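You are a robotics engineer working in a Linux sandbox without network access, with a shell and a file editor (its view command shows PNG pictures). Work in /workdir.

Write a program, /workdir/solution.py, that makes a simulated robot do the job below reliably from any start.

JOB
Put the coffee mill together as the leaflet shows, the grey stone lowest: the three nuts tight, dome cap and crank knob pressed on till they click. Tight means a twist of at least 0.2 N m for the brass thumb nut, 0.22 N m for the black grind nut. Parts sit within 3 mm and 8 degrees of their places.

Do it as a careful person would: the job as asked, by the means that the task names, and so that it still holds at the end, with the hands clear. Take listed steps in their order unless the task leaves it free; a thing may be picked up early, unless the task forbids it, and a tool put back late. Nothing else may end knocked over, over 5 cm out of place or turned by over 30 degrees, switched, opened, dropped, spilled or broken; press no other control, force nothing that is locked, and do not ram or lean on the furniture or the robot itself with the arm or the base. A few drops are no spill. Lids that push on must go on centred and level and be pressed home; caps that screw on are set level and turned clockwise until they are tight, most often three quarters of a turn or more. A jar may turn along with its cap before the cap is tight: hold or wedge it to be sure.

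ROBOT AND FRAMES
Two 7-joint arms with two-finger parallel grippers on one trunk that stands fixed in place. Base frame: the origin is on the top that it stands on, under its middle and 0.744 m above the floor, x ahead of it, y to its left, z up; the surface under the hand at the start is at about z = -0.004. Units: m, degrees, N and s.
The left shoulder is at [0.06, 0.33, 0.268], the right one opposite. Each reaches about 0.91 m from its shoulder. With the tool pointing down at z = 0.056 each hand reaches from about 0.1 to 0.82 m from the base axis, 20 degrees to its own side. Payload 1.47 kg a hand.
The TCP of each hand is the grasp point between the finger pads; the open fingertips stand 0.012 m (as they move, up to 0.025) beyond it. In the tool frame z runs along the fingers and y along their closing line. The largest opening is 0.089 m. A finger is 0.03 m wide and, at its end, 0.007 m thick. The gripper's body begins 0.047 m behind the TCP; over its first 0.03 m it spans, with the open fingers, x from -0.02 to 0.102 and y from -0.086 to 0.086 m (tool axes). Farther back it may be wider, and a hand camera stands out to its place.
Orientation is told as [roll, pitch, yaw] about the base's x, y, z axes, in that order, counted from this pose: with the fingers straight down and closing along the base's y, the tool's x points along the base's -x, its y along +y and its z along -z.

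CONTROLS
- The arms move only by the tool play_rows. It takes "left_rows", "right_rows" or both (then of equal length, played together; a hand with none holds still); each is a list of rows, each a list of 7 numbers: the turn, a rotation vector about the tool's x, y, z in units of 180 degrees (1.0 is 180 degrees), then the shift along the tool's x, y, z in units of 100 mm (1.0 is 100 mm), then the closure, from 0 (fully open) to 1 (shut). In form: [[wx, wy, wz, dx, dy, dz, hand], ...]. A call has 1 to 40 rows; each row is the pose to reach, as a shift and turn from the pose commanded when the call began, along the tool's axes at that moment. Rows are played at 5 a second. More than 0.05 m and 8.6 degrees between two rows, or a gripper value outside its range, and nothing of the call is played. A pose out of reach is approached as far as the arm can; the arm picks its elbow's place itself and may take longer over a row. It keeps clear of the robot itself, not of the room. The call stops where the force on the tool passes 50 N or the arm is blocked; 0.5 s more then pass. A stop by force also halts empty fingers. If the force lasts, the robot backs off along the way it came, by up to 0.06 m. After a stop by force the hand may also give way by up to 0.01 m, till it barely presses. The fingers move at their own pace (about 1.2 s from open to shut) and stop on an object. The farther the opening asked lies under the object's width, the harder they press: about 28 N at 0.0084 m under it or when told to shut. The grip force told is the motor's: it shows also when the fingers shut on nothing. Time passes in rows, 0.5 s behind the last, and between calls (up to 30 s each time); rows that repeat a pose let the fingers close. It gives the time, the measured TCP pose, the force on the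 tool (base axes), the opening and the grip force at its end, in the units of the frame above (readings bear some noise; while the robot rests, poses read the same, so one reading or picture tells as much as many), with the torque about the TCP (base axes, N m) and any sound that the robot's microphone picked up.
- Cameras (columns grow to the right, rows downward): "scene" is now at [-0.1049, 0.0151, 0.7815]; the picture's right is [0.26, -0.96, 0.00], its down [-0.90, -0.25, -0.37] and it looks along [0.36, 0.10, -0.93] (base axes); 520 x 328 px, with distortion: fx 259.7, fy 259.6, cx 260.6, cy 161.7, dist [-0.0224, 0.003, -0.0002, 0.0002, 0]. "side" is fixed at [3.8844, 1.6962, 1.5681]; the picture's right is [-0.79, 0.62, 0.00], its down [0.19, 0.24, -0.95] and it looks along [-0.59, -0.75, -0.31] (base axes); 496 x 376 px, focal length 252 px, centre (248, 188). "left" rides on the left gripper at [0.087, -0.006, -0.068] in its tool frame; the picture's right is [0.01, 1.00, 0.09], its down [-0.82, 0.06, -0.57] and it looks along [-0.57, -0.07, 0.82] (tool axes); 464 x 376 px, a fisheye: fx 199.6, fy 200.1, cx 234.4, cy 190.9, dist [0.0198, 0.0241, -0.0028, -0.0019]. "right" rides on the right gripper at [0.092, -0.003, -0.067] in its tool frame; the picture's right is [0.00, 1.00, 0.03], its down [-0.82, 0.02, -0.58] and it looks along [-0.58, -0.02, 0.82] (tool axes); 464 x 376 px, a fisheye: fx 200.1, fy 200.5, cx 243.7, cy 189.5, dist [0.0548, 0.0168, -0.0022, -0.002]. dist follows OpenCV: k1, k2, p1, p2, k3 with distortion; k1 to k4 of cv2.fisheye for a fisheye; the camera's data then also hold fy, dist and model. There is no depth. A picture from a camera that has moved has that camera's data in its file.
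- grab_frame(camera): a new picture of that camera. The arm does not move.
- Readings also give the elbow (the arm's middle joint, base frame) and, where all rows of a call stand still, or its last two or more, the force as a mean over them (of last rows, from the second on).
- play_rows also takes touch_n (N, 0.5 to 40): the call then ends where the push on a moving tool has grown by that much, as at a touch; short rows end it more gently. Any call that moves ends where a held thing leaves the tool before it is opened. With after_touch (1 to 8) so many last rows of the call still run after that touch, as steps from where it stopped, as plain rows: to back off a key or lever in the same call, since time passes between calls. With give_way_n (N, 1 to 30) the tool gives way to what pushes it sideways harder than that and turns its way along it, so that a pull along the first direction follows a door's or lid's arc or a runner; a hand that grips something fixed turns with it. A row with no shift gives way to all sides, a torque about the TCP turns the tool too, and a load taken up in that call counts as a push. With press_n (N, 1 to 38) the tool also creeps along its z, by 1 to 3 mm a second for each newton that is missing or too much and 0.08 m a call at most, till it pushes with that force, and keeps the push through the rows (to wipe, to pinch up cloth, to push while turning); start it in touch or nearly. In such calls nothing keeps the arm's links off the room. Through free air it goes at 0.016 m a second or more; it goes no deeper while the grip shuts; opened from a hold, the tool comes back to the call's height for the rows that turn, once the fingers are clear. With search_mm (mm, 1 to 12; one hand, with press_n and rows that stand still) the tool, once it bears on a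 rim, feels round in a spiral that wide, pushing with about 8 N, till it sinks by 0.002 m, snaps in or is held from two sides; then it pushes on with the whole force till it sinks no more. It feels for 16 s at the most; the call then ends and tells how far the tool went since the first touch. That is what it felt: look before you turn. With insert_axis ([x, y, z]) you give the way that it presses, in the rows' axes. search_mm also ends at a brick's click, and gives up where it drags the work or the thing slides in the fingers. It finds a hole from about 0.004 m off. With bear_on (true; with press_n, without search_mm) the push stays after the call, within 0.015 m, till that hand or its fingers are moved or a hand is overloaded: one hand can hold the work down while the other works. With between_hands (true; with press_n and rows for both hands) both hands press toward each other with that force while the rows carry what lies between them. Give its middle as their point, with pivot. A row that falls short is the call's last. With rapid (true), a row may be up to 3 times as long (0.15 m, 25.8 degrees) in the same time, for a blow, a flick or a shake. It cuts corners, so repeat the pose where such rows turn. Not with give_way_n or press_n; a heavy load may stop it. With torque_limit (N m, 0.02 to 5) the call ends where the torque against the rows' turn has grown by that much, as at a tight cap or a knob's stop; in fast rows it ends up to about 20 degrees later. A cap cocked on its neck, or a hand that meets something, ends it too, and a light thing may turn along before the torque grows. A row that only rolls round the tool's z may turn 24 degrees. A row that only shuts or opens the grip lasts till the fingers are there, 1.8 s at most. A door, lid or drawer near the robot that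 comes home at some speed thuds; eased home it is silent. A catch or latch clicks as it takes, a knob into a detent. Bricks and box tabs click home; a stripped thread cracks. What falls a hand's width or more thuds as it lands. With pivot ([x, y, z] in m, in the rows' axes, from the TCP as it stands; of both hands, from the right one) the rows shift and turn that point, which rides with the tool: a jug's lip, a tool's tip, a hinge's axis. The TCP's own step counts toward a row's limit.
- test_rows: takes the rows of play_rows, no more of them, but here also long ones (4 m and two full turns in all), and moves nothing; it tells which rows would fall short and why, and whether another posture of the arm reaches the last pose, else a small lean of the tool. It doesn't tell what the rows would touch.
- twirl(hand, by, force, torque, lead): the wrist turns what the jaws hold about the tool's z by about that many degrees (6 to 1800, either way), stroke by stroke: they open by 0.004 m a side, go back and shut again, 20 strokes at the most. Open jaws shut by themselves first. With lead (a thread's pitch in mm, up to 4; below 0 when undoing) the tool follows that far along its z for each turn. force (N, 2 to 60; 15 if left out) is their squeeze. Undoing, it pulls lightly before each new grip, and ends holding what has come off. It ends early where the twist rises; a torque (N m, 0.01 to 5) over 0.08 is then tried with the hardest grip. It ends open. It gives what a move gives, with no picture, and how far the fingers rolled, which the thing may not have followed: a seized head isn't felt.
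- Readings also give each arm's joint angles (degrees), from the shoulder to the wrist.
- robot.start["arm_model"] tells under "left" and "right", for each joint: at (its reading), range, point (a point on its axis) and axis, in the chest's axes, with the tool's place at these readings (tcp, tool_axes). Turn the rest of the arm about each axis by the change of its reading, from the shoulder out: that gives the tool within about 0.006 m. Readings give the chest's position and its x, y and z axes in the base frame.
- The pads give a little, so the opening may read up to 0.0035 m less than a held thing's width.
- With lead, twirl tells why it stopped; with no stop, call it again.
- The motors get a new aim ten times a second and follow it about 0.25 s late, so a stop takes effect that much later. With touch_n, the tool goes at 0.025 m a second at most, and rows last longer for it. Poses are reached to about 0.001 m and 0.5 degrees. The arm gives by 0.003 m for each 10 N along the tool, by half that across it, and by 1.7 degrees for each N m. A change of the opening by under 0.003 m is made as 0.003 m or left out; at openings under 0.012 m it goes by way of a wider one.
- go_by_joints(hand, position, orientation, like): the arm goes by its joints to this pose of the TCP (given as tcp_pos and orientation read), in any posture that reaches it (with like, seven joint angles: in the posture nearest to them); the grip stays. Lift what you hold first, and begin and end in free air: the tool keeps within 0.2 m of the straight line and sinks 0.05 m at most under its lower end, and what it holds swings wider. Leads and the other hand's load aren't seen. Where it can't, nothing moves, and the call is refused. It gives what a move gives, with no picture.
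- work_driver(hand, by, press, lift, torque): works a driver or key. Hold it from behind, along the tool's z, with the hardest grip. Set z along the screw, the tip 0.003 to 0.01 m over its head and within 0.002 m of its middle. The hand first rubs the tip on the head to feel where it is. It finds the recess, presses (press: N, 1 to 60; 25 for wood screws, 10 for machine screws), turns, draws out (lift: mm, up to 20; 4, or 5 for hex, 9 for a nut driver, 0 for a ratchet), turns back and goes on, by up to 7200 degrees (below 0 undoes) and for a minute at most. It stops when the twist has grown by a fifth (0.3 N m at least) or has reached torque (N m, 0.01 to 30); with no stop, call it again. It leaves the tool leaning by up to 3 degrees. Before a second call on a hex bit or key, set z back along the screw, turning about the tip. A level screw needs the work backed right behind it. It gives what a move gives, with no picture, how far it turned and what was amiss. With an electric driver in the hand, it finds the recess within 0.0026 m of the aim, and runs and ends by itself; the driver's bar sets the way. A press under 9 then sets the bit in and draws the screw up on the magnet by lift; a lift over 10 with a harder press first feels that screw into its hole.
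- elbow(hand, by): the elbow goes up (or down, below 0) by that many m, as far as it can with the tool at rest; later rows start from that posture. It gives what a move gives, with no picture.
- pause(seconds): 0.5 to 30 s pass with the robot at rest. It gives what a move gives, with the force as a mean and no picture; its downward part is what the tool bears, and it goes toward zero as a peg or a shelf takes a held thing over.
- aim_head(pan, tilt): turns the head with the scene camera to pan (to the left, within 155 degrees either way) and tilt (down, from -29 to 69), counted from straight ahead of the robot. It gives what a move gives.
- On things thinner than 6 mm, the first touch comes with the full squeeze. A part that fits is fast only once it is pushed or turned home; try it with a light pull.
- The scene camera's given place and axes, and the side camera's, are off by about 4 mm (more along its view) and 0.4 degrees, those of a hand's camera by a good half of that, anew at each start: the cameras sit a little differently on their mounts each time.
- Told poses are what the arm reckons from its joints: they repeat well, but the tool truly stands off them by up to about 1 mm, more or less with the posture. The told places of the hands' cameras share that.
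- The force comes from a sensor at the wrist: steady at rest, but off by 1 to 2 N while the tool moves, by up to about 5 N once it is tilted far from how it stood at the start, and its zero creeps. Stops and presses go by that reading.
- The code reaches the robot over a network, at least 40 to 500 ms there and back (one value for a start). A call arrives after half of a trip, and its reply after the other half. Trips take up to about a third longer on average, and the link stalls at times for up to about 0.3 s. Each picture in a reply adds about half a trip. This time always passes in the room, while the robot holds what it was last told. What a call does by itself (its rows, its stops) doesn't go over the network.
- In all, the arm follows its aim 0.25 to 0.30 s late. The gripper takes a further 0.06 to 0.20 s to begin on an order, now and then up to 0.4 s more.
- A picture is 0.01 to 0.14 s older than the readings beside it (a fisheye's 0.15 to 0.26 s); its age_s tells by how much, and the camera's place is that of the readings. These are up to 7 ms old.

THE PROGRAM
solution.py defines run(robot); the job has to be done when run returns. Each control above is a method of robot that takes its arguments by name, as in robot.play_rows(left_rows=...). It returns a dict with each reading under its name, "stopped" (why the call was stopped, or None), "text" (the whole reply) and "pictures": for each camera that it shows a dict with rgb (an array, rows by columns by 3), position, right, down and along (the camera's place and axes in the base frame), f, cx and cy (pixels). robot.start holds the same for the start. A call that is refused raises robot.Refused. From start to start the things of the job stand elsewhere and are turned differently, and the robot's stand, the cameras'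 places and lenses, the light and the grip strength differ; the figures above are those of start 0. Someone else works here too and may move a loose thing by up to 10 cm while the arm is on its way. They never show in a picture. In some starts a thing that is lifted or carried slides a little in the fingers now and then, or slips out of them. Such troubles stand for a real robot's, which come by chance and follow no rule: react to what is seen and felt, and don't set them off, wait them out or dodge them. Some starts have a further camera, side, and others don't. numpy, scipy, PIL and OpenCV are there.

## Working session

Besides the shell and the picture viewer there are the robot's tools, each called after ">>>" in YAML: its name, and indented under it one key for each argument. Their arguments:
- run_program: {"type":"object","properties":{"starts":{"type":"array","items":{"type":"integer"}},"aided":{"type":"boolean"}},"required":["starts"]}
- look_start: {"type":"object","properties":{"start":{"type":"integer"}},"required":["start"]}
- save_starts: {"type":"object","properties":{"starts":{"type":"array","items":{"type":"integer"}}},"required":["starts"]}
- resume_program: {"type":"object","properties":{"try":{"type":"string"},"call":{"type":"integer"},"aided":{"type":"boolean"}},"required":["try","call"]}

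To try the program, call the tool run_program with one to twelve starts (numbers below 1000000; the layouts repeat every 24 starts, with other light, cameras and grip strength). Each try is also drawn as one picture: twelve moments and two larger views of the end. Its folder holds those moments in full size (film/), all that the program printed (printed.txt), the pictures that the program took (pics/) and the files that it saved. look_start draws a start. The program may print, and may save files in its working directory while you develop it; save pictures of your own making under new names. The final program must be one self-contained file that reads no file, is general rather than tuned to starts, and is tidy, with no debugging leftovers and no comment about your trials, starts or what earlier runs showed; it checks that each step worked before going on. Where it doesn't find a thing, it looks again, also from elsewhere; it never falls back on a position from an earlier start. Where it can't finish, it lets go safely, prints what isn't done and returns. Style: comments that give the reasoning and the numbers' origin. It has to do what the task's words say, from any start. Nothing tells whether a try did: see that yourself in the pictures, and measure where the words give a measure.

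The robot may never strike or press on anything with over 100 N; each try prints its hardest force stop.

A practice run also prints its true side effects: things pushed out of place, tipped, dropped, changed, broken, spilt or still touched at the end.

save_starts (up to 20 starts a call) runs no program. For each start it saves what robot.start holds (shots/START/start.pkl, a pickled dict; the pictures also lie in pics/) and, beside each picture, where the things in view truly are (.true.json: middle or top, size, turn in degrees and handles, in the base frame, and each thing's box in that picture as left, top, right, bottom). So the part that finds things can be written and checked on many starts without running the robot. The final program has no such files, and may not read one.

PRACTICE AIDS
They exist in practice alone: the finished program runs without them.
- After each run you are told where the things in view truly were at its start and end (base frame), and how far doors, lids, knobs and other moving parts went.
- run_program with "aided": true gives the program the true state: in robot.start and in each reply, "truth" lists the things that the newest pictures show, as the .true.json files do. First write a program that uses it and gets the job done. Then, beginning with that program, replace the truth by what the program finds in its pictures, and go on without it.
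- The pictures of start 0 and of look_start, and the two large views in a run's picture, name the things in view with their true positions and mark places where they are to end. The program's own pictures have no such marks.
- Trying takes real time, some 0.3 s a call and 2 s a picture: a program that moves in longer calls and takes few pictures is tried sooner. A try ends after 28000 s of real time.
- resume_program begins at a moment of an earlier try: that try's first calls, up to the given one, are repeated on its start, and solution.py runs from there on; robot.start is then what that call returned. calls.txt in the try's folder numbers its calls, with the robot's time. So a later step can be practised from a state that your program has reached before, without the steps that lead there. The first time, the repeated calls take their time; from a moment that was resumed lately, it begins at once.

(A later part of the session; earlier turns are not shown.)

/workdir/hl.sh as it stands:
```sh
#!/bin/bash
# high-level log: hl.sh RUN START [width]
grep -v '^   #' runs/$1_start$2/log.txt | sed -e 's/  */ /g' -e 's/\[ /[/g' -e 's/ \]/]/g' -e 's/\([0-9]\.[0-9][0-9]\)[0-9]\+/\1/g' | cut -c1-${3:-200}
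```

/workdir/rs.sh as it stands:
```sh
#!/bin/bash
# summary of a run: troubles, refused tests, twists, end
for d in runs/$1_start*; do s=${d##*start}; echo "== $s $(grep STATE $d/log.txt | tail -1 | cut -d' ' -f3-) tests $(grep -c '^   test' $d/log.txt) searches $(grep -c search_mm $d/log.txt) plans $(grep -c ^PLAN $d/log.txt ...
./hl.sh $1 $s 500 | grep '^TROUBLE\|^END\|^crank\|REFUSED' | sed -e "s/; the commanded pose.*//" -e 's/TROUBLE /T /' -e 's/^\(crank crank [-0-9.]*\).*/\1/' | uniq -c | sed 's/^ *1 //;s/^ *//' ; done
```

>>> run_program:
  starts: [104,103,115,100,113,118,108,96]
  aided: true

```text
start 104: the program ran to its end; ended at 688 s after 501 calls; force stops 0; side effects: none; picture: runs/028_start104/film.png
truly, at the start (base frame, m): grounds drawer middle [0.304, -0.179, 0.011], turned -142.0 degrees; grey bed stone middle [0.175, -0.21, 0.002], turned 42.0 degrees; white runner stone middle [0.079, -0.236, 0.002], turned -150.0 degrees; square drive sleeve middle [0.551, -0.061, 0.043], turned 44.0 degrees; stone casing middle [0.115, 0.027, 0.013], turned -84.0 degrees; copper hopper middle [0.192, 0.169, 0.013], turned 59.0 degrees; feed worm middle [0.201, 0.006, 0.019], turned 14.0 degrees; mill crank middle [0.625, 0.077, 0.005], turned -12.0 degrees; thrust washer middle [0.615, -0.075, 0.012], turned -19.0 degrees; red spacer middle [0.569, 0.008, 0.0], turned 6.0 degrees; brass thumb nut middle [0.519, -0.014, 0.002], turned 122.0 degrees; brass thumb nut middle [0.628, 0.188, 0.002], turned 168.0 degrees; black grind nut middle [0.42, 0.176, 0.001], turned -174.0 degrees; dome cap middle [0.585, 0.14, 0.002], turned 45.0 degrees; crank knob middle [0.873, -0.011, 0.007], turned 15.0 degrees; leaflet middle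 [0.466, 0.322, 0.127], turned 3.0 degrees
truly, at the end (base frame, m): grounds drawer middle [0.392, -0.024, 0.019], turned 4.0 degrees; grey bed stone middle [0.39, -0.001, 0.065], turned 93.0 degrees; white runner stone middle [0.079, -0.236, 0.002], turned -150.0 degrees; square drive sleeve middle [0.389, -0.001, 0.113], turned 93.0 degrees; stone casing middle [0.115, 0.027, 0.013], turned -84.0 degrees; copper hopper middle [0.192, 0.169, 0.013], turned 59.0 degrees; feed worm middle [0.201, 0.006, 0.019], turned 14.0 degrees; mill crank middle [0.625, 0.077, 0.005], turned -12.0 degrees; thrust washer middle [0.615, -0.075, 0.012], turned -19.0 degrees; brass thumb nut middle [0.519, -0.014, 0.002], turned 122.0 degrees; brass thumb nut middle [0.628, 0.188, 0.002], turned 168.0 degrees; black grind nut middle [0.42, 0.176, 0.001], turned -174.0 degrees; crank knob middle [0.873, -0.011, 0.007], turned 15.0 degrees
Stopped at the white stone: it is not between the fingers. Not done: white stone, casing, hopper, thumb nut, thumb nut, worm, crank, washer, spacer, grind nut, cap, knob.

start 103: the program ran to its end; ended at 1847 s after 1180 calls; force stops 0; side effects: none; picture: runs/028_start103/film.png
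truly, at the start (base frame, m): grounds drawer middle [0.422, 0.173, 0.006], turned -100.0 degrees; grey bed stone middle [0.369, 0.4, -0.002], turned -157.0 degrees; white runner stone middle [0.174, 0.628, -0.002], turned -10.0 degrees; square drive sleeve middle [0.169, -0.021, 0.034], turned 140.0 degrees; stone casing middle [0.08, 0.443, 0.008], turned -40.0 degrees; copper hopper middle [0.401, 0.521, 0.008], turned 173.0 degrees; feed worm middle [0.146, 0.544, 0.013], turned 129.0 degrees; mill crank middle [0.493, -0.174, 0.001], turned 9.0 degrees; thrust washer middle [0.166, -0.08, 0.007], turned -111.0 degrees; red spacer middle [0.141, 0.111, -0.003], turned 172.0 degrees; brass thumb nut middle [0.097, 0.107, -0.002], turned 119.0 degrees; brass thumb nut middle [0.132, 0.055, -0.002], turned 98.0 degrees; black grind nut middle [0.296, -0.014, -0.003], turned 67.0 degrees; dome cap middle [0.374, 0.093, -0.002], turned 100.0 degrees; crank knob middle [0.286, -0.166, 0.003], turned -111.0 degrees; leaflet middle [0.592, 0.087, 0.124], turned -90.0 degrees
truly, at the end (base frame, m): grounds drawer middle [0.245, 0.15, 0.014], turned -94.0 degrees; grey bed stone middle [0.265, 0.149, 0.054], turned 86.0 degrees; white runner stone middle [0.174, 0.628, -0.002], turned -10.0 degrees; square drive sleeve middle [0.169, -0.021, 0.034], turned 140.0 degrees; stone casing middle [0.08, 0.443, 0.008], turned -40.0 degrees; copper hopper middle [0.401, 0.521, 0.008], turned 173.0 degrees; feed worm middle [0.146, 0.544, 0.013], turned 129.0 degrees; mill crank middle [0.493, -0.174, 0.001], turned 9.0 degrees; thrust washer middle [0.166, -0.08, 0.007], turned -111.0 degrees; brass thumb nut middle [0.386, -0.09, -0.002], turned -166.0 degrees; brass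 thumb nut middle [0.132, 0.055, -0.002], turned 98.0 degrees; black grind nut middle [0.296, -0.014, -0.003], turned 67.0 degrees; dome cap middle [0.374, 0.093, -0.002], turned 100.0 degrees; crank knob middle [0.286, -0.166, 0.003], turned -111.0 degrees
Stopped at the grey stone: it is no longer there. Not done: grey stone, sleeve, white stone, casing, hopper, thumb nut, thumb nut, worm, crank, washer, spacer, grind nut, cap, knob.

start 115: the program ran to its end; ended at 956 s after 774 calls; force stops 0; side effects: none; picture: runs/028_start115/film.png
truly, at the start (base frame, m): grounds drawer middle [0.151, 0.089, 0.012], turned 2.0 degrees; grey bed stone middle [0.135, 0.525, 0.004], turned 101.0 degrees; white runner stone middle [0.16, 0.313, 0.004], turned -100.0 degrees; square drive sleeve middle [0.294, 0.002, 0.043], turned 178.0 degrees; stone casing middle [0.403, 0.524, 0.014], turned -8.0 degrees; copper hopper middle [0.438, 0.222, 0.014], turned -81.0 degrees; feed worm middle [0.402, 0.392, 0.02], turned 31.0 degrees; mill crank middle [0.188, -0.094, 0.006], turned 110.0 degrees; thrust washer middle [0.294, -0.067, 0.013], turned 123.0 degrees; red spacer middle [0.295, -0.163, 0.01], turned 66.0 degrees; brass thumb nut middle [0.504, -0.313, 0.003], turned -37.0 degrees; brass thumb nut middle [0.5, -0.212, 0.003], turned 47.0 degrees; black grind nut middle [0.469, 0.043, 0.002], turned 67.0 degrees; dome cap middle [0.21, -0.291, 0.004], turned 63.0 degrees; crank knob middle [0.517, -0.051, 0.008], turned -145.0 degrees; parts board middle [0.288, -0.116, 0.009], turned -90.0 degrees
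truly, at the end (base frame, m): grounds drawer middle [0.322, 0.131, 0.02], turned -88.0 degrees; grey bed stone middle [0.344, 0.132, 0.064], turned -88.0 degrees; white runner stone middle [0.16, 0.313, 0.004], turned -100.0 degrees; square drive sleeve middle [0.294, 0.002, 0.043], turned 178.0 degrees; stone casing middle [0.403, 0.524, 0.014], turned -8.0 degrees; copper hopper middle [0.438, 0.222, 0.014], turned -81.0 degrees; feed worm middle [0.402, 0.392, 0.02], turned 31.0 degrees; mill crank middle [0.188, -0.094, 0.006], turned 110.0 degrees; thrust washer middle [0.294, -0.067, 0.013], turned 123.0 degrees; red spacer middle [0.295, -0.163, 0.01], turned 66.0 degrees; brass thumb nut middle [0.504, -0.313, 0.003], turned -37.0 degrees; brass thumb nut middle [0.5, -0.212, 0.003], turned 47.0 degrees; black grind nut middle [0.469, 0.043, 0.002], turned 67.0 degrees; dome cap middle [0.21, -0.291, 0.004], turned 63.0 degrees; crank knob middle [0.517, -0.051, 0.008], turned -145.0 degrees
Stopped at the sleeve: no hand can bring it to its place. Not done: sleeve, white stone, casing, hopper, thumb nut, thumb nut, worm, crank, washer, spacer, grind nut, cap, knob.

start 100: the program ran to its end; ended at 2389 s after 1945 calls; force stops 0; side effects: none; picture: runs/028_start100/film.png
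truly, at the start (base frame, m): grounds drawer middle [0.246, 0.598, 0.008], turned 5.0 degrees; grey bed stone middle [0.392, 0.398, 0.0], turned -60.0 degrees; white runner stone middle [0.528, 0.359, 0.0], turned -157.0 degrees; square drive sleeve middle [0.277, 0.021, 0.038], turned 64.0 degrees; stone casing middle [0.13, 0.128, 0.01], turned 12.0 degrees; copper hopper middle [0.424, 0.546, 0.01], turned 49.0 degrees; feed worm middle [0.235, 0.358, 0.016], turned -148.0 degrees; mill crank middle [0.17, 0.248, 0.002], turned -173.0 degrees; thrust washer middle [0.283, -0.017, 0.009], turned 98.0 degrees; red spacer middle [0.407, -0.082, -0.002], turned 64.0 degrees; brass thumb nut middle [0.391, 0.041, -0.001], turned -97.0 degrees; brass thumb nut middle [0.226, 0.124, 0.003], turned 85.0 degrees; black grind nut middle [0.091, 0.028, -0.002], turned -35.0 degrees; dome cap middle [0.215, 0.072, 0.0], turned -14.0 degrees; crank knob middle [0.458, 0.137, 0.005], turned -99.0 degrees; leaflet middle [0.626, 0.082, 0.121], turned -106.0 degrees
truly, at the end (base frame, m): grounds drawer middle [0.33, 0.199, 0.016], turned -94.0 degrees; stone casing middle [0.351, 0.199, 0.069], turned 137.0 degrees; copper hopper middle [0.352, 0.198, 0.105], turned -94.0 degrees; feed worm middle [0.352, 0.198, 0.106], turned -8.0 degrees; mill crank middle [0.348, 0.175, 0.14], turned -99.0 degrees; thrust washer middle [0.352, 0.198, 0.145], turned -135.0 degrees; brass thumb nut middle [0.346, 0.131, 0.097], turned 168.0 degrees; brass thumb nut middle [0.357, 0.265, 0.097], turned 35.0 degrees; black grind nut middle [0.351, 0.198, 0.165], turned 137.0 degrees; dome cap middle [0.351, 0.198, 0.181], turned 121.0 degrees; crank knob middle [0.339, 0.124, 0.154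], turned 6.0 degrees

start 113: the program ran to its end; ended at 2038 s after 1254 calls; force stops 0; side effects: none; picture: runs/028_start113/film.png
truly, at the start (base frame, m): grounds drawer middle [0.339, 0.448, 0.009], turned 164.0 degrees; grey bed stone middle [0.502, 0.296, 0.001], turned -65.0 degrees; white runner stone middle [0.582, 0.602, 0.001], turned 19.0 degrees; square drive sleeve middle [0.235, 0.074, 0.041], turned -137.0 degrees; stone casing middle [0.567, 0.175, 0.011], turned -151.0 degrees; copper hopper middle [0.735, 0.201, 0.011], turned 116.0 degrees; feed worm middle [0.561, 0.351, 0.017], turned -100.0 degrees; mill crank middle [0.304, -0.05, 0.003], turned -122.0 degrees; thrust washer middle [0.197, 0.038, 0.011], turned -137.0 degrees; red spacer middle [0.135, -0.151, -0.001], turned 72.0 degrees; brass thumb nut middle [0.531, 0.069, 0.0], turned -106.0 degrees; brass thumb nut middle [0.279, 0.167, 0.008], turned -148.0 degrees; black grind nut middle [0.296, -0.161, -0.001], turned -175.0 degrees; dome cap middle [0.182, -0.216, 0.001], turned 41.0 degrees; crank knob middle [0.406, -0.046, 0.006], turned -133.0 degrees; leaflet middle [0.589, -0.111, 0.131], turned -130.0 degrees
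truly, at the end (base frame, m): grounds drawer middle [0.358, 0.182, 0.018], turned -133.0 degrees; stone casing middle [0.374, 0.165, 0.074], turned -169.0 degrees; copper hopper middle [0.375, 0.166, 0.111], turned 47.0 degrees; feed worm middle [0.375, 0.167, 0.113], turned -139.0 degrees; mill crank middle [0.356, 0.15, 0.149], turned -140.0 degrees; brass thumb nut middle [0.423, 0.219, 0.104], turned -49.0 degrees; brass thumb nut middle [0.326, 0.114, 0.104], turned -34.0 degrees; black grind nut middle [0.374, 0.166, 0.175], turned -107.0 degrees; dome cap middle [0.374, 0.166, 0.192], turned 82.0 degrees; crank knob middle [0.407, -0.047, 0.006], turned -99.0 degrees
Stopped at the cap: stopped in row 3 (left hand): the held thing left the tool; the commanded pose is now the measured one. Not done: cap, knob.

start 118: the program ran to its end; ended at 1208 s after 898 calls; force stops 0; side effects: none; picture: runs/028_start118/film.png
truly, at the start (base frame, m): grounds drawer middle [0.456, -0.023, 0.01], turned 138.0 degrees; grey bed stone middle [0.501, 0.456, 0.002], turned 147.0 degrees; white runner stone middle [0.129, 0.487, 0.002], turned -35.0 degrees; square drive sleeve middle [0.221, -0.073, 0.038], turned 15.0 degrees; stone casing middle [0.454, 0.315, 0.012], turned 63.0 degrees; copper hopper middle [0.449, 0.126, 0.012], turned -95.0 degrees; feed worm middle [0.178, 0.416, 0.017], turned 90.0 degrees; mill crank middle [0.374, 0.325, 0.005], turned -110.0 degrees; thrust washer middle [0.221, -0.136, 0.011], turned -84.0 degrees; red spacer middle [0.334, -0.027, 0.001], turned -139.0 degrees; brass thumb nut middle [0.307, -0.198, 0.002], turned -175.0 degrees; brass thumb nut middle [0.289, -0.32, 0.002], turned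 79.0 degrees; black grind nut middle [0.357, -0.14, 0.001], turned -5.0 degrees; dome cap middle [0.111, 0.061, 0.002], turned 175.0 degrees; crank knob middle [0.559, -0.097, 0.007], turned 99.0 degrees; leaflet middle [0.652, 0.187, 0.126], turned -100.0 degrees
truly, at the end (base frame, m): grounds drawer middle [0.301, 0.116, 0.018], turned -91.0 degrees; square drive sleeve middle [0.321, 0.116, 0.102], turned -2.0 degrees; stone casing middle [0.321, 0.116, 0.068], turned 48.0 degrees; copper hopper middle [0.321, 0.116, 0.101], turned -90.0 degrees; feed worm middle [0.178, 0.416, 0.017], turned 90.0 degrees; mill crank middle [0.374, 0.325, 0.005], turned -110.0 degrees; thrust washer middle [0.221, -0.136, 0.011], turned -84.0 degrees; brass thumb nut middle [0.32, 0.053, 0.094], turned 130.0 degrees; brass thumb nut middle [0.322, 0.18, 0.094], turned -115.0 degrees; black grind nut middle [0.357, -0.14, 0.001], turned -5.0 degrees; dome cap middle [0.111, 0.061, 0.002], turned 175.0 degrees; crank knob middle [0.559, -0.097, 0.007], turned 99.0 degrees
Stopped at the worm: it is not between the fingers. Not done: worm, crank, washer, spacer, grind nut, cap, knob.

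start 108: the program ran to its end; ended at 1788 s after 1033 calls; force stops 0; side effects: none; picture: runs/028_start108/film.png
truly, at the start (base frame, m): grounds drawer middle [0.3, 0.321, 0.017], turned 120.0 degrees; grey bed stone middle [0.529, 0.088, 0.008], turned 61.0 degrees; white runner stone middle [0.266, -0.123, 0.008], turned -2.0 degrees; square drive sleeve middle [0.265, 0.058, 0.049], turned -11.0 degrees; stone casing middle [0.431, 0.38, 0.018], turned 76.0 degrees; copper hopper middle [0.698, 0.236, 0.018], turned 164.0 degrees; feed worm middle [0.644, 0.338, 0.025], turned -25.0 degrees; mill crank middle [0.755, 0.471, 0.01], turned 84.0 degrees; thrust washer middle [0.233, 0.008, 0.018], turned 73.0 degrees; red spacer middle [0.185, -0.19, 0.006], turned 101.0 degrees; brass thumb nut middle [0.227, -0.167, 0.007], turned 85.0 degrees; brass thumb nut middle [0.16, -0.01, 0.016], turned -38.0 degrees; black grind nut middle [0.441, 0.485, 0.006], turned -130.0 degrees; crank knob middle [0.155, 0.136, 0.013], turned 109.0 degrees; parts board middle [0.193, -0.032, 0.013], turned -130.0 degrees
truly, at the end (base frame, m): grounds drawer middle [0.379, 0.176, 0.025], turned -136.0 degrees; stone casing middle [0.396, 0.16, 0.082], turned 91.0 degrees; copper hopper middle [0.396, 0.159, 0.12], turned 44.0 degrees; feed worm middle [0.396, 0.16, 0.122], turned 41.0 degrees; mill crank middle [0.376, 0.145, 0.159], turned -142.0 degrees; brass thumb nut middle [0.344, 0.11, 0.112], turned 10.0 degrees; brass thumb nut middle [0.448, 0.21, 0.112], turned 168.0 degrees; black grind nut middle [0.396, 0.16, 0.185], turned -98.0 degrees; dome cap middle [0.396, 0.16, 0.202], turned -91.0 degrees; crank knob middle [0.458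, -0.044, 0.019], turned -46.0 degrees
Stopped at the knob: it does not click. Not done: knob.

start 96: the program ran to its end; ended at 238 s after 170 calls; force stops 0; side effects: none; picture: runs/028_start96/film.png
truly, at the start (base frame, m): grounds drawer middle [0.03, 0.137, 0.014], turned -44.0 degrees; grey bed stone middle [-0.015, -0.097, 0.005], turned 36.0 degrees; white runner stone middle [0.15, 0.463, 0.005], turned -73.0 degrees; square drive sleeve middle [0.235, 0.304, 0.046], turned 166.0 degrees; stone casing middle [0.107, -0.01, 0.015], turned 44.0 degrees; copper hopper middle [0.268, -0.067, 0.015], turned -117.0 degrees; feed worm middle [0.376, -0.14, 0.022], turned -53.0 degrees; mill crank middle [0.123, -0.184, 0.007], turned -41.0 degrees; thrust washer middle [0.256, 0.373, 0.015], turned 87.0 degrees; red spacer middle [0.41, 0.212, 0.003], turned 33.0 degrees; brass thumb nut middle [0.485, 0.557, 0.004], turned 91.0 degrees; brass thumb nut middle [0.335, 0.452, 0.004], turned 96.0 degrees; black grind nut middle [0.22, -0.278, 0.003], turned -83.0 degrees; dome cap middle [0.09, 0.219, 0.005], turned 165.0 degrees; crank knob middle [0.323, 0.198, 0.01], turned -141.0 degrees; parts board middle [0.255, 0.423, 0.01], turned 90.0 degrees
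truly, at the end (base frame, m): grounds drawer middle [0.03, 0.137, 0.014], turned -44.0 degrees; grey bed stone middle [-0.015, -0.097, 0.005], turned 36.0 degrees; white runner stone middle [0.15, 0.463, 0.005], turned -73.0 degrees; square drive sleeve middle [0.235, 0.304, 0.046], turned 166.0 degrees; stone casing middle [0.107, -0.01, 0.015], turned 44.0 degrees; copper hopper middle [0.268, -0.067, 0.015], turned -117.0 degrees; feed worm middle [0.376, -0.14, 0.022], turned -53.0 degrees; mill crank middle [0.123, -0.184, 0.007], turned -41.0 degrees; thrust washer middle [0.256, 0.373, 0.015], turned 87.0 degrees; red spacer middle [0.41, 0.212, 0.003], turned 33.0 degrees; brass thumb nut middle [0.485, 0.557, 0.004], turned 91.0 degrees; brass thumb nut middle [0.335, 0.452, 0.004], turned 96.0 degrees; black grind nut middle [0.22, -0.278, 0.003], turned -83.0 degrees; dome cap middle [0.09, 0.219, 0.005], turned 165.0 degrees; crank knob middle [0.323, 0.198, 0.01], turned -141.0 degrees; corner post middle [0.011, -0.916, 0.066], turned 176.0 degrees
Stopped at the drawer: stopped in row 9 (left hand): the arm was blocked (upper arm on something outside); the commanded pose is now the measured one. Not done: drawer, grey stone, sleeve, white stone, casing, hopper, thumb nut, thumb nut, worm, crank, washer, spacer, grind nut, cap, knob.
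```

```bash
cd /workdir && ./rs.sh 028
```

```text
== 100 1936 mounted 15 t2364.0 r2216 cpu160 tests 151 searches 6 plans 35
T pick crank Moved('it is not between the fingers')
T pick crank Moved('it is no longer there')
5 T pick grey stone Moved('it is not between the fingers')
T pick thumb nut Moved('it lies otherwise')
T set thumb nut Trouble('stopped in row 40 (left hand): the held thing left the tool
T set thumb nut Trouble('stopped in row 6 (right hand): the held thing left the tool
2 T set worm Trouble('the arm fell short')
crank crank -4.98
END scale 0.99 drawer [1, -21, 9] 0; white stone [0, 1, 76] -1; casing [-1, 0, 60] -39; hopper [0, 1, 96] 0; worm [0, 1, 92] -4; crank [24, -1, 140] -5; thumb nut [68, 0, 100] -8; thumb nut [-67, 1, 100] 39 T180; grind nut [0, 0, 169] -39; cap [0, 0, 183] 35; knob [76, -7, 145] 10; washer [0, 1, 154] -41
== 103 344 mounted 1 t537.9 r509 cpu54 tests 28 searches 4 plans 13
T put drawer Trouble('it does not go into its slot')
T put grey stone Trouble('it does not go down to its seat')
7 T pick grey stone Moved('it is no longer there')
T confirm grey stone Trouble('there is no clear way')
T pick grey stone Moved('it is no longer there')
END scale 0.92 drawer [0, -22, 7] -0; grey stone [0, 0, 60] -0; white stone [-509, -133, 0] -6; sleeve [190, -91, 7] -36; casing [-303, -221, 0] -36; hopper [-411, 119, 0] -3; worm [-417, -157, 0] 43; crank [331, 269, 0] 13; washer [254, -90, 16] -17; spacer [148, 163, 0] 11; thumb nut [248, 148, 0] 18; thumb nut [111, -136, 0] 12; grind nut [173, 45, 0] -19; cap [52, 121, 0] 14; knob [337, 46, -6] -17 T78
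== 104 335 mounted 3 t513.0 r529 cpu59 tests 0 searches 1 plans 16
T pick drawer Moved('it is no longer there')
12 T pick white stone Moved('it is not between the fingers')
END scale 1.03 drawer [1, -22, 8] -0; grey stone [1, 0, 60] -1; white stone [-314, -205, 0] 26; sleeve [0, 0, 76] -1; casing [-262, 46, 0] 2; hopper [-178, 177, 0] -35; worm [-181, 20, 0] 10; crank [232, 59, 0] -16; washer [212, -87, 16] -23; thumb nut [124, -21, 0] 28; thumb nut [242, 165, 0] -16; grind nut [42, 168, 0] 2; knob [464, -43, -5] 11 T78; spacer [173, -4, 0] 2; cap [198, 122, 0] 41
== 108 937 mounted 14 t1615.2 r1633 cpu70 tests 1 searches 11 plans 20
T pick white stone Moved('it is not between the fingers')
T pick white stone Moved('it is no longer there')
T put hopper Trouble('it does not go down to its seat')
T pick hopper Moved('it lies otherwise')
crank crank -6.00
T press knob Trouble('stopped in row 1 (right hand): the held thing left the tool
2 T press knob Trouble('it does not click')
END scale 1.06 drawer [1, -21, 9] -0; white stone [0, 1, 77] 2; casing [0, 1, 61] -43; hopper [1, 1, 96] -0; crank [23, -2, 140] -6; thumb nut [68, 0, 99] -34; thumb nut [-68, 1, 99] 34; grind nut [0, 1, 169] 38; cap [0, 1, 184] 45; knob [92, 179, 0] -0 T180; worm [0, 1, 93] -3
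== 113 1161 mounted 13 t1929.5 r1753 cpu102 tests 27 searches 4 plans 22
T set drawer Trouble('stopped in row 6 (left hand): the held thing left the tool
T pick sleeve Moved('it is no longer there')
T confirm sleeve Trouble('there is no clear way')
2 T pick sleeve Moved('it is no longer there')
T pick washer Trouble('it is not held')
END scale 1.04 drawer [0, -22, 8] -0; white stone [0, 1, 76] -3; sleeve [0, 1, 76] -5; casing [1, 1, 59] -36; hopper [0, 1, 96] -0; worm [-1, 0, 91] -6; crank [23, -2, 139] -7; washer [1, 0, 153] -16; spacer [1, 0, 156] 10; thumb nut [-69, 0, 99] -6; thumb nut [68, 0, 99] 9; grind nut [1, 0, 167] 26; cap [1, 0, 183] 35; knob [129, 161, -8] 34 T77
== 115 359 mounted 2 t656.6 r597 cpu63 tests 4 searches 2 plans 2
6 T put grey stone Trouble('no hand can bring it to its place')
END scale 1.01 drawer [0, -21, 8] -0; grey stone [0, 0, 59] -0; white stone [-186, -174, 0] -12; sleeve [126, -55, 8] -4; casing [-385, 75, 0] -10; hopper [-85, 97, 0] 7; worm [-254, 69, 0] 29; crank [217, -163, 0] 18; washer [195, -57, 16] 31; spacer [289, -61, 8] -26; thumb nut [446, 140, 0] -39; thumb nut [346, 140, 0] 45; grind nut [93, 120, 0] -25; cap [412, -150, 0] -29; knob [188, 163, -5] 33 T78
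== 118 744 mounted 8 t1030.1 r969 cpu59 tests 2 searches 0 plans 26
T set drawer Trouble('there is no clear way')
T pick sleeve Moved('it lies otherwise')
T pick sleeve Moved('it is not between the fingers')
3 T pick sleeve Moved('it lies otherwise')
T pick worm Trouble('the arm fell short')
10 T pick worm Moved('it is not between the fingers')
END scale 0.93 drawer [1, -21, 8] -0; white stone [1, 0, 77] -1; sleeve [1, 0, 77] -1; casing [1, 0, 61] -41; hopper [1, 0, 96] 1; worm [-320, -157, 1] 1; crank [-224, 55, 1] -19; washer [272, -104, 17] 7; spacer [154, 16, 1] 42; thumb nut [68, 0, 99] 41; thumb nut [-68, 1, 99] -24; grind nut [275, 42, 1] -4; cap [62, -224, 1] -4; knob [226, 258, -5] 10 T78
== 96  tests 5 searches 0 plans 0
END scale 1.05 drawer [-25, 150, -2] -40; grey stone [-249, 175, -2] 40; white stone [291, 60, -2] 21; sleeve [147, -31, 7] -10; casing [-158, 66, -2] -42; hopper [-200, -90, -2] -23; worm [-261, -197, -2] 41; crank [-321, 39, -2] -37; washer [214, -46, 14] 1; spacer [73, -203, -2] 37; thumb nut [404, -249, -2] 5; thumb nut [294, -115, -2] 10; grind nut [-402, -60, -2] 11; cap [57, 99, -2] -11; knob [54, -122, -7] 43 T78
```

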